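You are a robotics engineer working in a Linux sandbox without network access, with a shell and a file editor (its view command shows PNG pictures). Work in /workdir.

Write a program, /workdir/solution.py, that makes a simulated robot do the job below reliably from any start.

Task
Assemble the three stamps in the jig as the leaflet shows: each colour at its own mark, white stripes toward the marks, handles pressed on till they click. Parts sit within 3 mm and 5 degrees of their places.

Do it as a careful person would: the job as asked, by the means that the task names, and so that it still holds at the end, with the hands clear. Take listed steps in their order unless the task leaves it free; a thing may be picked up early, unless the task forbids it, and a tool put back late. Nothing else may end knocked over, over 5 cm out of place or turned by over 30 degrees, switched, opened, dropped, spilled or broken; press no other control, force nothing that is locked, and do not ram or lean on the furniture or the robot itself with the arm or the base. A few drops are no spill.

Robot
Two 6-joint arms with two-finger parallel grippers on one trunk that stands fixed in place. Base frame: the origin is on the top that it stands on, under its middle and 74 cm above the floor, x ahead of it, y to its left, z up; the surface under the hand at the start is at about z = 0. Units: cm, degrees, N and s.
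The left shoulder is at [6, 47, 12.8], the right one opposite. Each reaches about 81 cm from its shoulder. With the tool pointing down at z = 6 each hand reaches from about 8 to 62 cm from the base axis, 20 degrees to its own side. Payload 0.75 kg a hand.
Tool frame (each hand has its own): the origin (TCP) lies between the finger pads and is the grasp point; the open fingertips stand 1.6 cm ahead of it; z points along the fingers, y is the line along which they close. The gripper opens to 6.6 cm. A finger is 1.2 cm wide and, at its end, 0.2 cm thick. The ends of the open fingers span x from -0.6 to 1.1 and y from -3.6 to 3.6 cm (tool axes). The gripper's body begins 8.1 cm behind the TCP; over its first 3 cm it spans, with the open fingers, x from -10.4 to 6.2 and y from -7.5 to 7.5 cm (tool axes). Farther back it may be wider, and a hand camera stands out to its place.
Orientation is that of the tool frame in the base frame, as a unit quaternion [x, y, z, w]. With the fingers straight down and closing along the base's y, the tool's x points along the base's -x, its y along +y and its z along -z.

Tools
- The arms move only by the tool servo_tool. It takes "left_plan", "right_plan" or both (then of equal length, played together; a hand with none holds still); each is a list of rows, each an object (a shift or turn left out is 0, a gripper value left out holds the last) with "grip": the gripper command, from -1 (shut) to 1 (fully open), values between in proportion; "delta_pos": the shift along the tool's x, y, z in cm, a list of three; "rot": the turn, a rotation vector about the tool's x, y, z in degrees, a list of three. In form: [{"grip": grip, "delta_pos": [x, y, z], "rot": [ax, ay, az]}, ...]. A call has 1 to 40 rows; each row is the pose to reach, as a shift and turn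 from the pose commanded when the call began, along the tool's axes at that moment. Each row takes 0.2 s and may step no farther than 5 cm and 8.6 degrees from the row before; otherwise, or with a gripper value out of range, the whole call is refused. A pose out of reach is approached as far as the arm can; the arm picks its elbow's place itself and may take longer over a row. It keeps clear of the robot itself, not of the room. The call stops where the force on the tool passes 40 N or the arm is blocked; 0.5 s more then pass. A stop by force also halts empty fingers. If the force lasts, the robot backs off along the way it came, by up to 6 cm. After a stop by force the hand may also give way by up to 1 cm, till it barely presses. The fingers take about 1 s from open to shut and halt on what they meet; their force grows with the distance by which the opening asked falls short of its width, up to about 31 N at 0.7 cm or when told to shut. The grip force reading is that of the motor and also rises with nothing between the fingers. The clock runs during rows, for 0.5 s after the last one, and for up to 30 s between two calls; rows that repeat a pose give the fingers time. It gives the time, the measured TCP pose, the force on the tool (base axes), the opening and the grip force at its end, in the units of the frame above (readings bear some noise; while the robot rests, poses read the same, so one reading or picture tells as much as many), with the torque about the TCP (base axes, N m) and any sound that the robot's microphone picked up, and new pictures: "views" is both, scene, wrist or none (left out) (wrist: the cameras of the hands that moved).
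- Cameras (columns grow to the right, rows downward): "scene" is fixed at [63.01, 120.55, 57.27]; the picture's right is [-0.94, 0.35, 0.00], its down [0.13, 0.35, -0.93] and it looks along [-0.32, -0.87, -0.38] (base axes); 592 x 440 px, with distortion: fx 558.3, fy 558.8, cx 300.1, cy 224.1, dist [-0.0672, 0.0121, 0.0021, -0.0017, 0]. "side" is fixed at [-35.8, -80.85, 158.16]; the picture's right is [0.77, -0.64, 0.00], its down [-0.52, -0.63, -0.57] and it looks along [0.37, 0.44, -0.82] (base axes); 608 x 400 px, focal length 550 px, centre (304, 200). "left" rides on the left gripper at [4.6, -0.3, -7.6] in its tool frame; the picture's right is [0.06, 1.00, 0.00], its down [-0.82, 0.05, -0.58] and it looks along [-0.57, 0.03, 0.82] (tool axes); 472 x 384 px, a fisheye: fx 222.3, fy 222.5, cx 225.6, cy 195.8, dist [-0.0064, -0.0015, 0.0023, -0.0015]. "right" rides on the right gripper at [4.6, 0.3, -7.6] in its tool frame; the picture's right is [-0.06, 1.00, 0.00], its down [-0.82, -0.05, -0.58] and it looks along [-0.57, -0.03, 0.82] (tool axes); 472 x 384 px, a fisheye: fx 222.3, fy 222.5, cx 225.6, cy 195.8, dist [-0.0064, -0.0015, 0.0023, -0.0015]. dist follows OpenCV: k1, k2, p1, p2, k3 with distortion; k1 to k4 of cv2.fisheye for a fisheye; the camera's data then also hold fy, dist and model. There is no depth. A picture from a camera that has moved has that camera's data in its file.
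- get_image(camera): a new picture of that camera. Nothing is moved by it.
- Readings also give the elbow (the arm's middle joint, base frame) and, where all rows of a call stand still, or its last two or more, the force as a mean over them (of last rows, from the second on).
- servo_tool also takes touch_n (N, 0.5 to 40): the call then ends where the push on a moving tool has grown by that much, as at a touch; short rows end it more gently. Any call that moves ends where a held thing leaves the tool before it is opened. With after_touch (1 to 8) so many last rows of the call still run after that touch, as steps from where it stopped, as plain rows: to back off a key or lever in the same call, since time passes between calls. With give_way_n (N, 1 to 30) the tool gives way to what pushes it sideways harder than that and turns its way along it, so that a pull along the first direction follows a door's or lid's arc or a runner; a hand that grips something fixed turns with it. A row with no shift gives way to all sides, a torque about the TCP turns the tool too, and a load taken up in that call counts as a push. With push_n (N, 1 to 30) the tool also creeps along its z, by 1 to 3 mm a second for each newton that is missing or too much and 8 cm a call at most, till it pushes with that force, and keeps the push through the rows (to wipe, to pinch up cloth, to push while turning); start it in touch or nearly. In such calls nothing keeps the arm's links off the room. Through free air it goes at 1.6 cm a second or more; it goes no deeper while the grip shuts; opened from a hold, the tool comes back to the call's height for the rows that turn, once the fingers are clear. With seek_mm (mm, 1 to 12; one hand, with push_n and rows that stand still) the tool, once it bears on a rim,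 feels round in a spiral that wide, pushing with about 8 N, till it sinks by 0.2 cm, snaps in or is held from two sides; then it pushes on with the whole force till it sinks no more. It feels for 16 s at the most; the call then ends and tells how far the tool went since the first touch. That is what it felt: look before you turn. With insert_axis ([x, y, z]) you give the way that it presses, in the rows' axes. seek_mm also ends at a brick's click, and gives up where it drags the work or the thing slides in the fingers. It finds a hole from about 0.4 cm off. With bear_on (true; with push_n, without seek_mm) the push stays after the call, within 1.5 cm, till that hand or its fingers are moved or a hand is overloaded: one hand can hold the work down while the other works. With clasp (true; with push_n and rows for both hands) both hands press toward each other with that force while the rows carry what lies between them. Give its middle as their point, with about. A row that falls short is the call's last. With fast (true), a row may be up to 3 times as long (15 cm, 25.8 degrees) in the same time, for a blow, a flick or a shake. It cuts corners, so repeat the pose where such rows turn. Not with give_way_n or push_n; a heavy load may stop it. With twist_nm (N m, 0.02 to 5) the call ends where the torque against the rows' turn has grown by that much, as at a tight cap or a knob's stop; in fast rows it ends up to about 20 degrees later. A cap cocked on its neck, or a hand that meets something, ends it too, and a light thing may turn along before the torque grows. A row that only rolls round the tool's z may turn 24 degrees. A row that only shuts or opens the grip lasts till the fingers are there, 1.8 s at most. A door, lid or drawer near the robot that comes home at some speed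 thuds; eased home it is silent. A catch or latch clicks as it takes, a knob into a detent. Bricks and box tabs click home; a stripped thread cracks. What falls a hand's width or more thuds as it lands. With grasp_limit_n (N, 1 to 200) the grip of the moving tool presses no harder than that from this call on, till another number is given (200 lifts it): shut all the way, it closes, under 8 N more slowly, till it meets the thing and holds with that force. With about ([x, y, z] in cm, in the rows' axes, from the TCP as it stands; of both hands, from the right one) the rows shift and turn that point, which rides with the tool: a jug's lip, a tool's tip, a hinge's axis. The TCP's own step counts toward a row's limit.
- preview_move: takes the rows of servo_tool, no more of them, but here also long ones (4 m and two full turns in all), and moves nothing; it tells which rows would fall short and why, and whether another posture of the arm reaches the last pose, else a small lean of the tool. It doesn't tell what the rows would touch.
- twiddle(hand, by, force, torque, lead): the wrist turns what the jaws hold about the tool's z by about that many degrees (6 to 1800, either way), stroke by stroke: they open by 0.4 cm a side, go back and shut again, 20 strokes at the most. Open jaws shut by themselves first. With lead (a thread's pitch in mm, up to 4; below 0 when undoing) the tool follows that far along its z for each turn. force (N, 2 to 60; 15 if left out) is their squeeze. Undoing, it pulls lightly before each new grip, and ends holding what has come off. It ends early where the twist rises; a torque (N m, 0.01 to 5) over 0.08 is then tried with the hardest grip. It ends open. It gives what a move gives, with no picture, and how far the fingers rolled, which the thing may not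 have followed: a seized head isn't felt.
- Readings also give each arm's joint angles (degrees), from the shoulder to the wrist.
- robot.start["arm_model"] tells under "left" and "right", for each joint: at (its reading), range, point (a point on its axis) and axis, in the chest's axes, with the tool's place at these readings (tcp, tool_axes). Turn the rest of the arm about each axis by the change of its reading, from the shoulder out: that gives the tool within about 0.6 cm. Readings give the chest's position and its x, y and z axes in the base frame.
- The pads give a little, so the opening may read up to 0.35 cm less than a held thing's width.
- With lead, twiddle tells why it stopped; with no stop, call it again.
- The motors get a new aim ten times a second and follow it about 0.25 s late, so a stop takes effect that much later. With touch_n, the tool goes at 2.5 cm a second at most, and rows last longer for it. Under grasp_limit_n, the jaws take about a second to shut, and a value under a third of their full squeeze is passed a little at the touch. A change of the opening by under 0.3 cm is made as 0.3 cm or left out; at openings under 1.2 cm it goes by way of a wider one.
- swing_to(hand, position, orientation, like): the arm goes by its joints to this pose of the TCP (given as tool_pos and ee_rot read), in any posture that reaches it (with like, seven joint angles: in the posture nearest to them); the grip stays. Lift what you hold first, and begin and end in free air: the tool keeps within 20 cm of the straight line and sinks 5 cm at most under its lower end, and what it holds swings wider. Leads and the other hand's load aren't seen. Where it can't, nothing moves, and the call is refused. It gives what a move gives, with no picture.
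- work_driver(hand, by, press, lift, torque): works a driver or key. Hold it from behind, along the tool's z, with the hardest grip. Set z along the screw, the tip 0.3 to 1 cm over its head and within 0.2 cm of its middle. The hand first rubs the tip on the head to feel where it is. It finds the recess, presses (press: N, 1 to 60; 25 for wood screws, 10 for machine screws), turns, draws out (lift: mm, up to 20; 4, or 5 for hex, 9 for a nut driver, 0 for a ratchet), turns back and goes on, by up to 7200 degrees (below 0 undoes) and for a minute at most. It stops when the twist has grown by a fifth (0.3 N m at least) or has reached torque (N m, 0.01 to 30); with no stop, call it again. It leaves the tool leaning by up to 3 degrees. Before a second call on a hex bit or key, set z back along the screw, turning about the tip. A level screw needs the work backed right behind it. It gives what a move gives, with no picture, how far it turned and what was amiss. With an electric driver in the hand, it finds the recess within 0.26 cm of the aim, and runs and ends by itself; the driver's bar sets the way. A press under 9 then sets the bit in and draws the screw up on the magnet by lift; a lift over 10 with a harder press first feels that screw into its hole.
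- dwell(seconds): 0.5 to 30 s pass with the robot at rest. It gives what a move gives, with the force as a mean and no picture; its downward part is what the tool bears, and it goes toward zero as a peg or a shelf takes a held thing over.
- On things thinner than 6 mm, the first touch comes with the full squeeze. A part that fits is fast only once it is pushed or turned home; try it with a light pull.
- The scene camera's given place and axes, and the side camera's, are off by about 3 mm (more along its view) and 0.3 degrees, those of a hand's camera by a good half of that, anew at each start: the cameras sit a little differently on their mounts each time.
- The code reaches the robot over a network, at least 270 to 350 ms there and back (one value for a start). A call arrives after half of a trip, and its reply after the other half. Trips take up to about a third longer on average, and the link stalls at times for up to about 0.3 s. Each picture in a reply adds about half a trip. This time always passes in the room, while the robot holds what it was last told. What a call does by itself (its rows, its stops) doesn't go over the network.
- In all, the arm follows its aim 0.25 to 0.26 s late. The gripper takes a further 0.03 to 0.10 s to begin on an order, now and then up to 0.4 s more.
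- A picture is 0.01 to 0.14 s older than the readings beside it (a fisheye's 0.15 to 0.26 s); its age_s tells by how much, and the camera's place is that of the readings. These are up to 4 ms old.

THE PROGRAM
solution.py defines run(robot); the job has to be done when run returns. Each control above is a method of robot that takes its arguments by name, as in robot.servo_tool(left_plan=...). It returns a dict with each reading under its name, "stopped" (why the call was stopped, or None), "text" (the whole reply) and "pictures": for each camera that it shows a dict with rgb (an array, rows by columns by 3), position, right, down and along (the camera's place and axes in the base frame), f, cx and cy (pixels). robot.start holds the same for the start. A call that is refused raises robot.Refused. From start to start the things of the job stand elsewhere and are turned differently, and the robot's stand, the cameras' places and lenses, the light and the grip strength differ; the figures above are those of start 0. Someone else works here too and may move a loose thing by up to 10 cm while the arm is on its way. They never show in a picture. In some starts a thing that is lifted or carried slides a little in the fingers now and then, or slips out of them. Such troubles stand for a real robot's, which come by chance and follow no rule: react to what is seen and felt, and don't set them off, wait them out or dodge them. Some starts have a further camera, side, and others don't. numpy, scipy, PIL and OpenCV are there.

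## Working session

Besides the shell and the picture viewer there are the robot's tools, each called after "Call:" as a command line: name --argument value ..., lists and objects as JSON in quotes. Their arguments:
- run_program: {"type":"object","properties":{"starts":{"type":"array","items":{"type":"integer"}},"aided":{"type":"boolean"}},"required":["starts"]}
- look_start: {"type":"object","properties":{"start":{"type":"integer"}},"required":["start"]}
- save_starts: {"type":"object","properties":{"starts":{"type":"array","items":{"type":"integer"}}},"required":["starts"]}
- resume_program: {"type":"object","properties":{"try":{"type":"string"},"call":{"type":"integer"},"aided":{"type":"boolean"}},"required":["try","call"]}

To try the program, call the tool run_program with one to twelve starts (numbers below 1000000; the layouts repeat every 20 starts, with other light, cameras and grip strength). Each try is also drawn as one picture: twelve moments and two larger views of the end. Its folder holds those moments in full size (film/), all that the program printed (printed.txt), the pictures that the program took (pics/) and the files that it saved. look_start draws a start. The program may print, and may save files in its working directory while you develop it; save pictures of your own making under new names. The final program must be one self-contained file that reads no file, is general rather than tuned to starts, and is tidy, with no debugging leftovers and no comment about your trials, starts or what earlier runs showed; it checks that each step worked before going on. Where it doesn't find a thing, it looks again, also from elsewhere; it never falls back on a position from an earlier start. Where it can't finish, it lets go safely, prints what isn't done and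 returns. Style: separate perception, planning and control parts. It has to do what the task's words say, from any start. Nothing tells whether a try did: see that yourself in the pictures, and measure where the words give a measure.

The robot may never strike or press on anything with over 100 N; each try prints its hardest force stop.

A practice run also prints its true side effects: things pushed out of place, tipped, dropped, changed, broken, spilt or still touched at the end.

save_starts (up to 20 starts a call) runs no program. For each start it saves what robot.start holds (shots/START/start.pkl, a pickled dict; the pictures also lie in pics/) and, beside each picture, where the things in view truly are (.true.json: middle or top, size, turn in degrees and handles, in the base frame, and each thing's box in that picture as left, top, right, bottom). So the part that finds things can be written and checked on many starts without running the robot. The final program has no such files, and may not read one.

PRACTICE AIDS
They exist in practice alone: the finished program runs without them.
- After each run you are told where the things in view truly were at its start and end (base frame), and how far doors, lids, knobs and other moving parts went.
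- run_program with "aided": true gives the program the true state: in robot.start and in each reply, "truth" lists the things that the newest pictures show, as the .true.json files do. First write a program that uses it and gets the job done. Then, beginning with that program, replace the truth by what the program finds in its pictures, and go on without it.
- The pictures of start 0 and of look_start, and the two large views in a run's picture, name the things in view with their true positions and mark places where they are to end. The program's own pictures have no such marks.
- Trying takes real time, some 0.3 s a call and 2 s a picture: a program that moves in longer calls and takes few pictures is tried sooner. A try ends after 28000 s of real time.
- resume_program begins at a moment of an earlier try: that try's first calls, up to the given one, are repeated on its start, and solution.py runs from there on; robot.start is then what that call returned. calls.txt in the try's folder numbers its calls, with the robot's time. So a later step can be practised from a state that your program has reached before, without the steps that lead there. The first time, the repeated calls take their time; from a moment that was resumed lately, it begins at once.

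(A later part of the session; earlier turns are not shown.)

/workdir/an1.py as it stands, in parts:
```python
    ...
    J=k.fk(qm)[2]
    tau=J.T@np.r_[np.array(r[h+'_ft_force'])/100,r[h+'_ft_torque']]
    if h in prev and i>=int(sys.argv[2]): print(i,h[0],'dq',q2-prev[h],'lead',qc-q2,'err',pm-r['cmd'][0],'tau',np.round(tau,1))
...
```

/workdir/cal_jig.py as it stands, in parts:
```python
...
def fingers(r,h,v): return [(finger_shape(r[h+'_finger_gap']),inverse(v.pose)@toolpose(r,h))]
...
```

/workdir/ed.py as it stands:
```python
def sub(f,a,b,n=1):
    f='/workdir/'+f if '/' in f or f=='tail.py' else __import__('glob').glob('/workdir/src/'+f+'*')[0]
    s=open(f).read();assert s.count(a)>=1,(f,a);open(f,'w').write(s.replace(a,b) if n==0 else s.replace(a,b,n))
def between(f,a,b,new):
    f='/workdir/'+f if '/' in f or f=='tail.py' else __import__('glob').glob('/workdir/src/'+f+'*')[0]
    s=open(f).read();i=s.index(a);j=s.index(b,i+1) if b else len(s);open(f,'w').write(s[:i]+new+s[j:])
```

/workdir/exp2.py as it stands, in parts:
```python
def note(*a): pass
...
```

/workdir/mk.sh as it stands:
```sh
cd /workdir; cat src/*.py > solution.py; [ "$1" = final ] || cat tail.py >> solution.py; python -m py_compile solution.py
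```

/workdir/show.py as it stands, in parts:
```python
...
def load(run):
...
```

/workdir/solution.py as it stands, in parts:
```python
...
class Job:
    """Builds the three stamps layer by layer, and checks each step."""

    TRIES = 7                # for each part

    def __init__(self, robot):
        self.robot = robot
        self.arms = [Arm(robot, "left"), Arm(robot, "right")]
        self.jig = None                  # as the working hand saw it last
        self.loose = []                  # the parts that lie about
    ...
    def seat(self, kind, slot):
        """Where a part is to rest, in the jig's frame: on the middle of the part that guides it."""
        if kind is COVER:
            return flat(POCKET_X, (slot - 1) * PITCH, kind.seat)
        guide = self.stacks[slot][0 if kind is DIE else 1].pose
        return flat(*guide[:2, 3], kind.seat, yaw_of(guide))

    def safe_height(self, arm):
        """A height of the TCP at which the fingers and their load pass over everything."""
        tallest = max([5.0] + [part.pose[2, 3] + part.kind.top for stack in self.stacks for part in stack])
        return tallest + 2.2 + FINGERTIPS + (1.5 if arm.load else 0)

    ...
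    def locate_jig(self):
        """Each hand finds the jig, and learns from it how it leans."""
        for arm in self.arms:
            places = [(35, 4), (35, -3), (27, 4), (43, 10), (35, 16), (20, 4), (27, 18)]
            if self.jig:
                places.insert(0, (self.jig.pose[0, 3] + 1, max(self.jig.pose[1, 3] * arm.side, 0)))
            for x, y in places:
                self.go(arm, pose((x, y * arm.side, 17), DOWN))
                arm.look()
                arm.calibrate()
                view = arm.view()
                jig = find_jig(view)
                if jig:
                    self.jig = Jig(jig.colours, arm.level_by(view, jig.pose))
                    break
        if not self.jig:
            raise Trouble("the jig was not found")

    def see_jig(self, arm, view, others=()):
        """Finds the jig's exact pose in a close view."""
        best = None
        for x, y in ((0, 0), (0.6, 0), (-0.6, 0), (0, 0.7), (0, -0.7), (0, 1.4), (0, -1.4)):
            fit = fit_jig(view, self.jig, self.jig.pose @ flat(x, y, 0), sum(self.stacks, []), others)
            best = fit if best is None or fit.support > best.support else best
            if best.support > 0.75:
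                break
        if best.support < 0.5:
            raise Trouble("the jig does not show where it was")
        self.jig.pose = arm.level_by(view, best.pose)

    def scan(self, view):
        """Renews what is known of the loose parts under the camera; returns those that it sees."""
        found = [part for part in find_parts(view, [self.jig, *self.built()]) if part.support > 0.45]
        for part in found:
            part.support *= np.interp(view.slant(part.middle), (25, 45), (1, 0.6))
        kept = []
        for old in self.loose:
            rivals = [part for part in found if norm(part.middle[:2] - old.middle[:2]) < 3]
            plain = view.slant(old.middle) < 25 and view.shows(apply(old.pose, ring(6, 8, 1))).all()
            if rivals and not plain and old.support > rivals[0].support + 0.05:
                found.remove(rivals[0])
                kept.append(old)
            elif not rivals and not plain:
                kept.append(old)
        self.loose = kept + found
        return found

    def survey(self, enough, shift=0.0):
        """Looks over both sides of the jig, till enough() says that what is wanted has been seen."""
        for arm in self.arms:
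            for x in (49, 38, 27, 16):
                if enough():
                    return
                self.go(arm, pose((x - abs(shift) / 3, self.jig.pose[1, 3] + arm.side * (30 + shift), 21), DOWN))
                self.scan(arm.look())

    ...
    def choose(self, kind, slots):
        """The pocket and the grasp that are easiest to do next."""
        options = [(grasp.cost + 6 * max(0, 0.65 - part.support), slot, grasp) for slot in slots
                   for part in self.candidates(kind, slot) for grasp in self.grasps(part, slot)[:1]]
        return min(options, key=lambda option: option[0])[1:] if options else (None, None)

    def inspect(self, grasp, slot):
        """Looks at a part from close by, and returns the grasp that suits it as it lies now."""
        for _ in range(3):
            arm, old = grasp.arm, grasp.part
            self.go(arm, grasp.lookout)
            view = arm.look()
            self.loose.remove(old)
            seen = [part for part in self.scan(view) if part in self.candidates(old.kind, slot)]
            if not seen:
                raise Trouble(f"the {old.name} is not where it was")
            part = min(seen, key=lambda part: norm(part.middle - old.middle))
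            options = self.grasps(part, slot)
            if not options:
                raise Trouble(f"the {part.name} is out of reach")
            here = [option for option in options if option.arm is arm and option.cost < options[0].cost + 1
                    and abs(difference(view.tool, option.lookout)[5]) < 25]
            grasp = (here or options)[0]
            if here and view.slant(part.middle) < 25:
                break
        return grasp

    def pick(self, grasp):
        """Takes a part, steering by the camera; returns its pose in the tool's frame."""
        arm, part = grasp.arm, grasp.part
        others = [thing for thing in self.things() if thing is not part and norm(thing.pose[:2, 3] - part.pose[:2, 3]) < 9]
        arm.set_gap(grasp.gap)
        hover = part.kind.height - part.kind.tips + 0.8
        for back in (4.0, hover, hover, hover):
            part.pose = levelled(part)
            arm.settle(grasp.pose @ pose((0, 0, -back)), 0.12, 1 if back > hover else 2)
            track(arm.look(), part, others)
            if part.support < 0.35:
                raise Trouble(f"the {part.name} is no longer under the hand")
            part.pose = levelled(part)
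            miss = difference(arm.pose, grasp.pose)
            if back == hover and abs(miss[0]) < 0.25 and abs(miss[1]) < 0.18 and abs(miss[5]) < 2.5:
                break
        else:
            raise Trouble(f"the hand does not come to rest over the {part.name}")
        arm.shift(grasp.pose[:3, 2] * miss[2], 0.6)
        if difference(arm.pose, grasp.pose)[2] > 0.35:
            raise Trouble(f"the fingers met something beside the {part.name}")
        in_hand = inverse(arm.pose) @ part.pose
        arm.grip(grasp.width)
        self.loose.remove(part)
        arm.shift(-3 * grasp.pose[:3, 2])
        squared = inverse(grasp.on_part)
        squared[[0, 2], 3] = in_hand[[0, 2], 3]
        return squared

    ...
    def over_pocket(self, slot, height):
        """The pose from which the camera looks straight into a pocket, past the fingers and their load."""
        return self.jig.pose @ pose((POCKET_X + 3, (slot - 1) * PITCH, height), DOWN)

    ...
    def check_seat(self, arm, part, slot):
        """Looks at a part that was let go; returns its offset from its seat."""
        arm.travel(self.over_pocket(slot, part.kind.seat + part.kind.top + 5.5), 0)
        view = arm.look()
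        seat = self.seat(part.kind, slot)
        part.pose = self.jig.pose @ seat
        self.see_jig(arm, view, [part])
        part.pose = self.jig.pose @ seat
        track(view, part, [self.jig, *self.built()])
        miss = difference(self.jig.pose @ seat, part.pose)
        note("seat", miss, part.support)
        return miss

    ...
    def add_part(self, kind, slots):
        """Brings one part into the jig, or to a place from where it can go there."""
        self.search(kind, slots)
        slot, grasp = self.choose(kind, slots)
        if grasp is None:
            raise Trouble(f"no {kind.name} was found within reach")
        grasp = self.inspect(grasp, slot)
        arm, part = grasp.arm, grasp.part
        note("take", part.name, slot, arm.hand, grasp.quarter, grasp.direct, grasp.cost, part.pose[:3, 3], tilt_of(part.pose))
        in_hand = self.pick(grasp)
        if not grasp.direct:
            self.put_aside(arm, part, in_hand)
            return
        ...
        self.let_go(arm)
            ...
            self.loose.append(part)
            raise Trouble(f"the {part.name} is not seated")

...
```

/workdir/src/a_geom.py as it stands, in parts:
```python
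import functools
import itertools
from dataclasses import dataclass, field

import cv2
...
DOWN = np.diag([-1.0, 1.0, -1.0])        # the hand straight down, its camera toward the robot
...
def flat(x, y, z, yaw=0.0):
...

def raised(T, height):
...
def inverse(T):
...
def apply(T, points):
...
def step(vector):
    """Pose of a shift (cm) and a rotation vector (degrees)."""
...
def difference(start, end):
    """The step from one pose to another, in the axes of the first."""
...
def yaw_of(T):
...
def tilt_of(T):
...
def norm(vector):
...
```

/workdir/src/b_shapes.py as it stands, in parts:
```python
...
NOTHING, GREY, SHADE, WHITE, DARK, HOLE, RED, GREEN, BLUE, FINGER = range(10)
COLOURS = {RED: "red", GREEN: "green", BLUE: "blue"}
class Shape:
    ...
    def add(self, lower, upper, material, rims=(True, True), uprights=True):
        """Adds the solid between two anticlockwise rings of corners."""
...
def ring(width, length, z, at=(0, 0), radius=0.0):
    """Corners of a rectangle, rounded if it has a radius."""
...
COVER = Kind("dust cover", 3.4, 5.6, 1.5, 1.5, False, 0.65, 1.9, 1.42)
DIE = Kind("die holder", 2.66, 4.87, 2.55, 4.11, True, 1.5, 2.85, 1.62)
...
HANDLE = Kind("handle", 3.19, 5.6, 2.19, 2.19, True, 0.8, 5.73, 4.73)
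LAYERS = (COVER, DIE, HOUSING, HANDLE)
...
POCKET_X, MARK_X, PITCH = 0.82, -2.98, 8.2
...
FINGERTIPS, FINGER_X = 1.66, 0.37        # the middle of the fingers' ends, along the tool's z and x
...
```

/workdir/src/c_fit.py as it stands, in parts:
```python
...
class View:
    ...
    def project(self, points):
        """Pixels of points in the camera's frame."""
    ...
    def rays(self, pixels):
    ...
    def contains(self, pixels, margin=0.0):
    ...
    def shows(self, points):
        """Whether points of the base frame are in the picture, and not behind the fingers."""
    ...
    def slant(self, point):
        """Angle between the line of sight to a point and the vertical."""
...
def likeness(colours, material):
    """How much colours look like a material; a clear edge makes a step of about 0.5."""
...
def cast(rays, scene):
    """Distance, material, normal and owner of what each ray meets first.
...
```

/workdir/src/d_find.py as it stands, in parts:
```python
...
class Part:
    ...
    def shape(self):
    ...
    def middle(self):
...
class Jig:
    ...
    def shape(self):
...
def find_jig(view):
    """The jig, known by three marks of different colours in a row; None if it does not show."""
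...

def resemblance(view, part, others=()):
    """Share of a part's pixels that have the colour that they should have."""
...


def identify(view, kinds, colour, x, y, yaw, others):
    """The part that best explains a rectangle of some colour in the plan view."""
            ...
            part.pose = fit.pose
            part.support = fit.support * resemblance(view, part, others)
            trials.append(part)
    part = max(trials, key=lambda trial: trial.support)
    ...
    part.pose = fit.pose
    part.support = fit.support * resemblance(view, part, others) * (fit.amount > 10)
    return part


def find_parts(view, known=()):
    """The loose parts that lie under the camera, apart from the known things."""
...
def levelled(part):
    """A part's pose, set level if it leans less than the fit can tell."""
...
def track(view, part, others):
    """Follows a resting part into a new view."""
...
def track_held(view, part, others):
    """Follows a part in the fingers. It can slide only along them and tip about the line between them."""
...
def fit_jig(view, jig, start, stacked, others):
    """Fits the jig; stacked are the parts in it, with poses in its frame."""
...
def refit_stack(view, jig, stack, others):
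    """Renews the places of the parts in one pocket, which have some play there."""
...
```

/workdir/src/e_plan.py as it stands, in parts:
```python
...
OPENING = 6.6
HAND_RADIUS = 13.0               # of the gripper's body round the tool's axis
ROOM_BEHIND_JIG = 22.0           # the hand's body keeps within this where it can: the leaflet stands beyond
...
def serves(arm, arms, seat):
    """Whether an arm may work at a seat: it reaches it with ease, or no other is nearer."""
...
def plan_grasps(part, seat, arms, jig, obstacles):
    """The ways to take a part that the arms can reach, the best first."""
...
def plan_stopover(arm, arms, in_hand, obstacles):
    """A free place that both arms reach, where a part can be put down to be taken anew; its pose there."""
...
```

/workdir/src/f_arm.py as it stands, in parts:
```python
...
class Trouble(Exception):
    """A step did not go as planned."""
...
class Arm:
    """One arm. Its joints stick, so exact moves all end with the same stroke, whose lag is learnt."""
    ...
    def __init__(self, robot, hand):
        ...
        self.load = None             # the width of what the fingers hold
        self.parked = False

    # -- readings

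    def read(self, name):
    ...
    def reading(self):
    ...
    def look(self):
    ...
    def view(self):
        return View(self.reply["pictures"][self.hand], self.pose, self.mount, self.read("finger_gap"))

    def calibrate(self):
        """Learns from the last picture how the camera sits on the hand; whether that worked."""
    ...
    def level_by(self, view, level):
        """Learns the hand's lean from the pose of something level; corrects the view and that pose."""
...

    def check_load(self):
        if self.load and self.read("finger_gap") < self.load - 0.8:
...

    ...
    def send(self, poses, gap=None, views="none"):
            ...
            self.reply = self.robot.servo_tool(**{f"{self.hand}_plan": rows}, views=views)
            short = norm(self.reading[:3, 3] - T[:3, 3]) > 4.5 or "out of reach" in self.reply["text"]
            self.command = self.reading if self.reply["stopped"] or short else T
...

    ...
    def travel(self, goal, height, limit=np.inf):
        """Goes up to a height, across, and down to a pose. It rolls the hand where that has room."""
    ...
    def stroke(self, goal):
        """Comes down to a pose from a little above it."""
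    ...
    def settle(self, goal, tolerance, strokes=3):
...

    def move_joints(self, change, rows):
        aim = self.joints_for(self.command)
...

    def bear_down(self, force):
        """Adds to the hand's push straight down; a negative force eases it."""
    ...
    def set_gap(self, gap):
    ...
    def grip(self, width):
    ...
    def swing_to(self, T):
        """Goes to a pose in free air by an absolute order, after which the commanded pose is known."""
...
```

View /workdir/runs/014_start26/film.png

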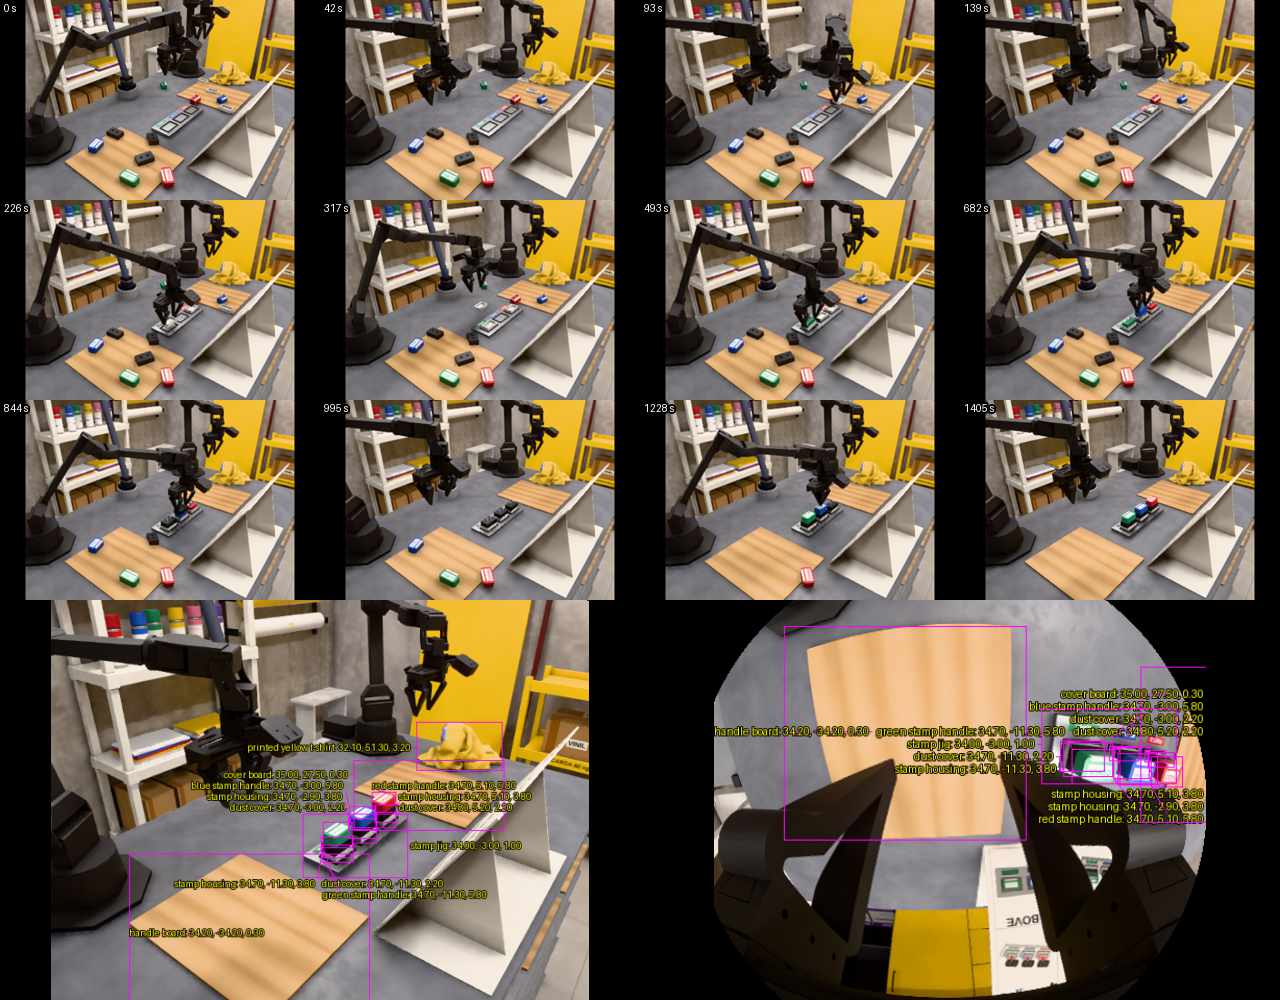

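```bash
cd /workdir && python - <<'E'
import json,glob
for s in (0,1,2,3):
    d=json.load(open(glob.glob(f'shots/{s}/pics/*scene.true.json')[0]))
    d=d if isinstance(d,list) else d.get('things',d)
    print([(t['name'],t.get('centre'),t.get('size'),t.get('yaw')) for t in d if any(k in t['name'] for k in('leaf','board','jig'))])
E
cat > src/g_job.py <<'E'


# ------------------------------------------------------------------- the job


@dataclass
class Hold:
    """A part in the fingers."""
    arm: Arm
    part: Part
    in_hand: np.ndarray      # its pose in the tool's frame

    @property
    def pose(self):
        return self.arm.pose @ self.in_hand

    def tool_for(self, place):
        return place @ inverse(self.in_hand)


class Job:
    """Builds the three stamps layer by layer, and checks each step."""

    ROUNDS = 18              # of taking a part, for each layer

    def __init__(self, robot):
        self.robot = robot
        self.arms = [Arm(robot, "left"), Arm(robot, "right")]
        self.working = self.arms[0]
        self.hold = None
        self.jig = None                  # as the working hand saw it last
        self.loose = []                  # the parts that lie about
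        self.stacks = [[], [], []]       # the parts in each pocket, with their poses in the jig's frame
        self.clicked = set()             # the pockets whose handles are pressed home

    # -- what is known

    def built(self):
        return [Part(part.kind, part.colour, self.jig.pose @ part.pose) for stack in self.stacks for part in stack]

    def things(self):
        return [self.jig, *self.built(), *self.loose]

    def seat(self, kind, slot):
        """Where a part is to rest, in the jig's frame: on the middle of the part that guides it."""
        if kind is COVER:
            return flat(POCKET_X, (slot - 1) * PITCH, kind.seat)
        guide = self.stacks[slot][0 if kind is DIE else 1].pose
        return flat(*guide[:2, 3], kind.seat, yaw_of(guide))

    def candidates(self, kind, slot):
        return [part for part in self.loose
                if part.kind is kind and (not kind.striped or part.colour == self.jig.colours[slot])]

    # -- getting about

    def safe_height(self, arm):
        """A height of the TCP at which the fingers and their load pass over everything."""
        tallest = max([5.0] + [part.pose[2, 3] + part.kind.top for stack in self.stacks for part in stack])
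        return tallest + 2.2 + FINGERTIPS + (1.5 if arm.load else 0)

    def go(self, arm, goal):
        for other in self.arms:
            if other is not arm:
                self.park(other)
        self.working = arm
        arm.travel(goal, self.safe_height(arm), self.jig.pose[0, 3] + ROOM_BEHIND_JIG if self.jig else np.inf)

    def park(self, arm):
        if not arm.parked:
            self.working = arm
            arm.travel(arm.home, self.safe_height(arm), arm.home[0, 3] + 2 * HAND_RADIUS)
            arm.swing_to(arm.home)
            arm.parked = True

    def over_pocket(self, slot, height):
        """The pose from which the camera looks straight into a pocket, past the fingers and their load."""
        return self.jig.pose @ pose((POCKET_X + 3, (slot - 1) * PITCH, height), DOWN)

    # -- looking

    def locate_jig(self):
        """Each hand finds the jig, and learns from it how it leans."""
        for arm in self.arms:
            places = [(35, 4), (35, -3), (27, 4), (43, 10), (35, 16), (20, 4), (27, 18)]
            if self.jig:
                places.insert(0, (self.jig.pose[0, 3] + 1, max(self.jig.pose[1, 3] * arm.side, 0)))
            for x, y in places:
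                self.go(arm, pose((x, y * arm.side, 17), DOWN))
                arm.look()
                arm.calibrate()
                view = arm.view()
                jig = find_jig(view)
                if jig:
                    self.jig = Jig(jig.colours, arm.level_by(view, jig.pose))
                    break
        if not self.jig:
            raise Trouble("the jig was not found")

    def see_jig(self, arm, view, others=()):
        """Finds the jig's exact pose in a close view."""
        best = None
        for x, y in ((0, 0), (0.6, 0), (-0.6, 0), (0, 0.7), (0, -0.7), (0, 1.4), (0, -1.4)):
            fit = fit_jig(view, self.jig, self.jig.pose @ flat(x, y, 0), sum(self.stacks, []), others)
            best = fit if best is None or fit.support > best.support else best
            if best.support > 0.75:
                break
        note("jig", best.support, difference(self.jig.pose, best.pose)) if best.support < 0.7 else None
        if best.support < 0.5:
            raise Trouble("the jig does not show where it was")
        self.jig.pose = arm.level_by(view, best.pose)

    def scan(self, view):
        """Renews what is known of the loose parts under the camera; returns those that it sees."""
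        found = [part for part in find_parts(view, [self.jig, *self.built()]) if part.support > 0.45]
        for part in found:
            part.support *= np.interp(view.slant(part.middle), (25, 45), (1, 0.6))
        kept = []
        for old in self.loose:
            rivals = [part for part in found if norm(part.middle[:2] - old.middle[:2]) < 3]
            plain = view.slant(old.middle) < 25 and view.shows(apply(old.pose, ring(6, 8, 1))).all()
            if rivals and not plain and old.support > rivals[0].support + 0.05:
                found.remove(rivals[0])
                kept.append(old)
            elif not rivals and not plain:
                kept.append(old)
        self.loose = kept + found
        return found

    def survey(self, enough, shift=0.0):
        """Looks over both sides of the jig, till enough() says that what is wanted has been seen."""
        for arm in self.arms:
            for x in (49, 38, 27, 16):
                if enough():
                    return
                self.go(arm, pose((x - abs(shift) / 3, self.jig.pose[1, 3] + arm.side * (30 + shift), 21), DOWN))
                self.scan(arm.look())

    def search(self, kind, slots):
        for shift in (0, -13, 11, -24):
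            self.survey(lambda: any(self.candidates(kind, slot) for slot in slots), shift)

    def see_load(self, view):
        """Finds how the held part sits in the fingers now."""
        hold = self.hold
        hold.part.pose = view.tool @ hold.in_hand
        track_held(view, hold.part, [self.jig, *self.built()])
        note("held", difference(pose(rotation=DOWN), inverse(view.tool) @ hold.part.pose), hold.part.support)
        if hold.part.support < 0.3:
            raise Trouble(f"the {hold.part.name} does not sit in the fingers as it should")
        hold.in_hand = inverse(view.tool) @ hold.part.pose

    def see_jig_and_load(self):
        view = self.hold.arm.look()
        self.hold.part.pose = self.hold.pose
        self.see_jig(self.hold.arm, view, [self.hold.part])
        self.see_load(view)
        return view

    # -- taking a part

    def grasps(self, part, slot):
        return plan_grasps(part, self.jig.pose @ self.seat(part.kind, slot), self.arms, self.jig, self.things())

    def choose(self, kind, slots):
        """The pocket and the grasp that are easiest to do next."""
        options = [(grasp.cost + 6 * max(0, 0.65 - part.support), slot, grasp) for slot in slots
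                   for part in self.candidates(kind, slot) for grasp in self.grasps(part, slot)[:1]]
        return min(options, key=lambda option: option[0])[1:] if options else (None, None)

    def inspect(self, grasp, slot):
        """Looks at a part from close by, and returns the grasp that suits it as it lies now."""
        for _ in range(3):
            arm, old = grasp.arm, grasp.part
            self.go(arm, grasp.lookout)
            view = arm.look()
            self.loose.remove(old)
            seen = [part for part in self.scan(view) if part in self.candidates(old.kind, slot)]
            if not seen:
                raise Trouble(f"the {old.name} is not where it was")
            part = min(seen, key=lambda part: norm(part.middle - old.middle))
            options = self.grasps(part, slot)
            if not options:
                raise Trouble(f"the {part.name} is out of reach")
            here = [option for option in options if option.arm is arm and option.cost < options[0].cost + 1
                    and abs(difference(view.tool, option.lookout)[5]) < 25]
            grasp = (here or options)[0]
            if here and view.slant(part.middle) < 25:
                break
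        return grasp

    def pick(self, grasp):
        """Takes a part, steering by the camera."""
        arm, part = grasp.arm, grasp.part
        others = [thing for thing in self.things()
                  if thing is not part and norm(thing.pose[:2, 3] - part.pose[:2, 3]) < 9]
        arm.set_gap(grasp.gap)
        hover = part.kind.height - part.kind.tips + 0.8
        for back in (4.0, hover, hover, hover):
            part.pose = levelled(part)
            arm.settle(grasp.pose @ pose((0, 0, -back)), 0.12, 1 if back > hover else 2)
            track(arm.look(), part, others)
            if part.support < 0.35:
                raise Trouble(f"the {part.name} is no longer under the hand")
            part.pose = levelled(part)
            miss = difference(arm.pose, grasp.pose)
            if back == hover and abs(miss[0]) < 0.25 and abs(miss[1]) < 0.18 and abs(miss[5]) < 2.5:
                break
        else:
            raise Trouble(f"the hand does not come to rest over the {part.name}")
        arm.shift(grasp.pose[:3, 2] * miss[2], 0.6)
        note("at grasp", difference(arm.pose, grasp.pose), part.support)
        if difference(arm.pose, grasp.pose)[2] > 0.45:
            raise Trouble(f"the fingers met something beside the {part.name}")
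        in_hand = inverse(grasp.on_part)
        in_hand[[0, 2], 3] = (inverse(arm.pose) @ part.pose)[[0, 2], 3]
        arm.grip(grasp.width)
        self.loose.remove(part)
        self.hold = Hold(arm, part, in_hand)
        arm.shift(-3 * grasp.pose[:3, 2])

    # -- putting it down

    def put_aside(self):
        """Sets the held part down where either hand can take it well."""
        hold, arm = self.hold, self.hold.arm
        place = plan_stopover(arm, self.arms, hold.in_hand, self.things())
        if place is None:
            raise Trouble(f"there is no free place for the {hold.part.name}")
        place = raised(place, self.jig.pose[2, 3])
        self.go(arm, hold.tool_for(raised(place, 4)))
        self.see_load(arm.look())
        arm.settle(hold.tool_for(raised(place, 1.5)), 0.3, 2)
        arm.touch_down(0.8, 2.8)
        note("set down", hold.pose[:3, 3], arm.read("ft_force"))
        hold.part.pose = hold.pose
        self.loose.append(hold.part)
        self.let_go(arm)

    def let_go(self, arm):
        self.hold = None
        arm.set_gap(min(OPENING, arm.read("finger_gap") + 1.6))
        arm.shift((0, 0, 4.5), 1.2)

    def insert(self, slot):
        """Brings the held part to its seat."""
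        hold, arm, kind = self.hold, self.hold.arm, self.hold.part.kind
        if hold.in_hand[0, 0] > 0:
            hold.in_hand = hold.in_hand @ flat(0, 0, 0, 180)
        self.go(arm, self.over_pocket(slot, self.safe_height(arm)))
        refit_stack(self.see_jig_and_load(), self.jig, self.stacks[slot], [hold.part])
        entry = raised(self.seat(kind, slot), kind.entry - kind.seat)
        for attempt in range(5):
            arm.stroke(hold.tool_for(self.jig.pose @ raised(entry, 1.5)))
            self.see_jig_and_load()
            self.line_up(entry)
            if self.enter(slot):
                return
            arm.shift((0, 0, 3), 1.0)
        raise Trouble(f"the {hold.part.name} does not go in")

    def line_up(self, entry):
        """Brings the held part to rest just over its entry."""
        def misfit():
            x, y, z, roll, pitch, yaw = difference(self.jig.pose @ entry, self.hold.pose)
            note("  misfit", [x, y, z, roll, pitch, yaw])
            return max(abs(x) + 0.05 * abs(yaw), abs(y) + 0.03 * abs(yaw), 0.03 * np.hypot(roll, pitch))

        for count, tolerance in enumerate(np.linspace(0.045, 0.09, 12)):
            self.hold.arm.stroke(self.hold.tool_for(self.jig.pose @ raised(entry, 0.5)))
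            if misfit() < tolerance or count % 4 == 3:
                self.see_jig_and_load()
                if misfit() < tolerance + 0.015:
                    return

    def enter(self, slot):
        """Lowers the lined-up part; whether it went down to its seat."""
        arm, kind = self.hold.arm, self.hold.part.kind

        def miss():
            return difference(self.jig.pose @ self.seat(kind, slot), self.hold.pose)

        depth = kind.entry - kind.seat
        arm.shift((0, 0, depth - 0.75 - miss()[2]), 0.2)
        self.see_jig_and_load()
        note("sunk", miss()[2] - depth, miss(), arm.read("ft_force"))
        if miss()[2] > depth - 0.15:
            return False
        arm.shift((0, 0, -max(0, miss()[2]) - 0.15), 0.3)
        self.see_jig_and_load()
        note("in", miss(), arm.read("ft_force"))
        return miss()[2] < max(0.25, depth - 0.6) and norm(miss()[3:5]) < 5

    def check_seat(self, arm, part, slot):
        """Looks at a part that was let go; returns its offset from its seat."""
        arm.travel(self.over_pocket(slot, part.kind.seat + part.kind.top + 5.5), 0)
        view = arm.look()
        seat = self.seat(part.kind, slot)
        part.pose = self.jig.pose @ seat
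        self.see_jig(arm, view, [part])
        part.pose = self.jig.pose @ seat
        track(view, part, [self.jig, *self.built()])
        miss = difference(self.jig.pose @ seat, part.pose)
        note("seat", miss, part.support)
        if part.support < 0.4 or norm(miss[:2]) > 0.25 or abs(miss[2]) > 0.3 or norm(miss[3:]) > 5:
            self.loose.append(part)
            raise Trouble(f"the {part.name} is not seated")
        return miss

    def press(self, slot):
        """Presses a handle with the shut fingers till it clicks."""
        top = self.stacks[slot][-1].pose @ pose((0, 0, HANDLE.height))
        arm = min(self.arms, key=lambda arm: (not serves(arm, self.arms, self.jig.pose @ top), arm is not self.working))
        self.go(arm, self.over_pocket(slot, top[2, 3] + 5.5))
        self.see_jig(arm, arm.look())
        arm.set_gap(0.0)
        arm.settle(self.jig.pose @ top @ pose((FINGER_X, 0, FINGERTIPS + 0.8), DOWN), 0.15)
        arm.sounds.clear()
        arm.touch_down(0.6, 1.8)
        force = 0
        while not arm.heard("snap", "click") and force < 80 and arm.read("ft_force")[2] < 34:
            arm.bear_down(5)
            force += 5
        note("press", force, arm.pose[:3, 3], arm.read("ft_force"), arm.sounds)
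        if arm.heard("snap", "click"):
            self.clicked.add(slot)
            arm.bear_down(5)
        arm.shift((0, 0, 5))
        arm.set_gap(OPENING)
        if slot not in self.clicked:
            raise Trouble(f"the {self.stacks[slot][-1].name} does not click")

    # -- the order of the work

    def add_part(self, kind, slots):
        """Brings one part into the jig, or to a place from where it can go there."""
        self.search(kind, slots)
        slot, grasp = self.choose(kind, slots)
        if grasp is None:
            raise Trouble(f"no {kind.name} was found within reach")
        grasp = self.inspect(grasp, slot)
        arm, part = grasp.arm, grasp.part
        note("take", part.name, slot, arm.hand, grasp.quarter, grasp.direct, grasp.cost, part.pose[:3, 3], tilt_of(part.pose))
        self.pick(grasp)
        if not grasp.direct:
            self.put_aside()
            return
        self.insert(slot)
        self.let_go(arm)
        miss = self.check_seat(arm, part, slot)
        self.stacks[slot].append(Part(kind, part.colour, self.seat(kind, slot) @ flat(*miss[:2], 0, miss[5])))

    def recover(self):
        """Gets the hand clear and empty after a trouble, and looks at what lies under it."""
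        arm = self.working
        if not arm.load:
            self.hold = None
            if arm.read("finger_gap") > 1:
                arm.set_gap(min(OPENING, arm.read("finger_gap") + 1.6))
        arm.shift((0, 0, max(1, self.safe_height(arm) - arm.command[2, 3])))
        arm.swing_to(raised(arm.reading, 1))
        if self.hold:
            self.put_aside()
        arm.set_gap(OPENING)
        if self.jig:
            self.go(arm, pose((*arm.pose[:2, 3], 19), DOWN))
            self.scan(arm.look())

    def attempt(self, action, *arguments):
        """Does a step; after a trouble it gets ready for the next try."""
        for _ in range(4):
            try:
                return action(*arguments)
            except (Trouble, self.robot.Refused) as trouble:
                note("TROUBLE", trouble, self.working.reading[:3, 3])
                print(f"Trouble: {trouble}.")
                action, arguments = self.recover, ()

    def work(self):
        for arm in self.arms:
            arm.swing_to(arm.home)
            arm.parked = True
        self.locate_jig()
        self.survey(lambda: False)
        note("loose", [(p.name, p.middle, p.support) for p in self.loose if p.support < 0.6], len(self.loose))
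        for layer, kind in enumerate(LAYERS):
            for _ in range(self.ROUNDS):
                unpressed = [slot for slot, stack in enumerate(self.stacks)
                             if len(stack) == len(LAYERS) and slot not in self.clicked]
                slots = [slot for slot, stack in enumerate(self.stacks) if len(stack) == layer]
                if unpressed:
                    self.attempt(self.press, unpressed[0])
                elif slots:
                    self.attempt(self.add_part, kind, slots)
            if any(len(stack) <= layer for stack in self.stacks):
                break
        for arm in self.arms:
            self.park(arm)
        print([len(stack) for stack in self.stacks], self.clicked)


def run(robot):
    Job(robot).work()
E
python - <<'E'
from ed import *
sub('f','''        self.parked = False

    # -- readings''','''        self.parked = False
        self.sounds = []

    # -- readings''')
sub('f','''    def check_load(self):''','''    def heard(self, *sounds):
        return any(sound in heard for heard in self.sounds for sound in sounds)

    def check_load(self):''')
sub('f','''            short = norm(''','''            self.sounds += re.findall(r"heard: (.*)", self.reply["text"])
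            short = norm(''')
sub('a','import itertools\n','import itertools\nimport re\n')
sub('f','''    def move_joints(''','''    def touch_down(self, free, most):
        """Lowers the hand by a free way, and on in small steps till it stops following."""
        top, asked = self.pose[2, 3], 0
        for depth in (free, *np.arange(free + 0.25, most, 0.25)):
            self.shift((0, 0, asked - depth), 0.5)
            asked = depth
            if asked - (top - self.pose[2, 3]) > 0.45:
                break

    def move_joints(''')
between('d','def resemblance(','def identify(','''def surface(view, part, others):
    """Colours of the pixels where a part should show, and its materials there."""
    to_camera = inverse(view.pose)
    corners = view.project(apply(to_camera @ part.pose, np.reshape(part.shape.edges, (-1, 3))))
    pixels = np.stack(np.meshgrid(*np.linspace(corners.min(0), corners.max(0), 36).T), -1).reshape(-1, 2)
    scene = [(thing.shape, to_camera @ thing.pose) for thing in (part, *others)] + [view.fingers]
    _, material, _, owner = cast(view.rays(pixels), scene)
    own = (owner == 0) & view.contains(pixels, 2)
    return view.colours(pixels)[own], material[own]


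def resemblance(view, part, others=(), holes=False):
    """Share of a part's pixels that have the colour that they should have; halved if holes are wanted and missing."""
    colours, material = surface(view, part, others)
    if len(material) < 100:
        return 0.0
    if part.colour in COLOURS:
        alike, painted = likeness(colours, part.colour), material == part.colour
        return np.mean((alike > np.clip(0.4 * np.percentile(alike, 75), 0.05, 0.15)) == painted)
    light = colours.mean(1)
    plain = np.ptp(colours, axis=1) < 0.3 * light + 15
    if part.colour == WHITE:
        return np.mean(plain & (light > 70))
    open_holes = (material == HOLE).any() and np.median(light[material == HOLE]) < 0.75 * np.median(light)
    return np.mean(plain & (light < 180)) * (0.5 if holes and not open_holes else 1.0)


''')
sub('d',"part.support = fit.support * resemblance(view, part, others)\n            trials","part.support = fit.support * resemblance(view, part, others, holes=True)\n            trials")
sub('d',"resemblance(view, part, others) * (fit.amount > 10)","resemblance(view, part, others, holes=True) * (fit.amount > 10)")
E
sh mk.sh
```

```text
[('stamp jig', [34.0, 2.0, 1.0], [25.6, 8.8, 1.9], -90.0), ('stamp leaflet', [61.0, 2.0, 13.3], [42.0, 19.3, 26.5], -90.0), ('handle board', [35.0, -28.5, 0.3], [25.0, 30.0, 0.6], -90.0), ('cover board', [35.0, 32.5, 0.3], [25.0, 30.0, 0.6], -90.0)]
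[('stamp jig', [34.0, -8.0, 1.0], [25.6, 8.8, 1.9], -90.0), ('cover board', [35.0, 22.5, 0.3], [25.0, 30.0, 0.6], -90.0), ('stamp leaflet', [61.0, -8.0, 13.3], [42.0, 19.3, 26.5], -90.0), ('handle board', [35.0, -38.5, 0.3], [25.0, 30.0, 0.6], -90.0)]
[('stamp jig', [34.0, 2.0, 1.0], [25.6, 8.8, 1.9], -90.0), ('stamp leaflet', [61.1, -9.0, 13.3], [42.0, 19.3, 26.5], -90.0), ('cover board', [33.9, 31.1, 0.3], [25.0, 30.0, 0.6], -91.0), ('handle board', [35.0, -28.5, 0.3], [25.0, 30.0, 0.6], -90.0)]
[('stamp jig', [34.0, -8.0, 1.0], [25.6, 8.8, 1.9], -90.0), ('cover board', [35.0, 22.5, 0.3], [25.0, 30.0, 0.6], -90.0), ('handle board', [33.6, -39.1, 0.3], [25.0, 30.0, 0.6], -93.0), ('stamp leaflet', [61.0, -8.0, 13.3], [42.0, 19.3, 26.5], -90.0)]
```

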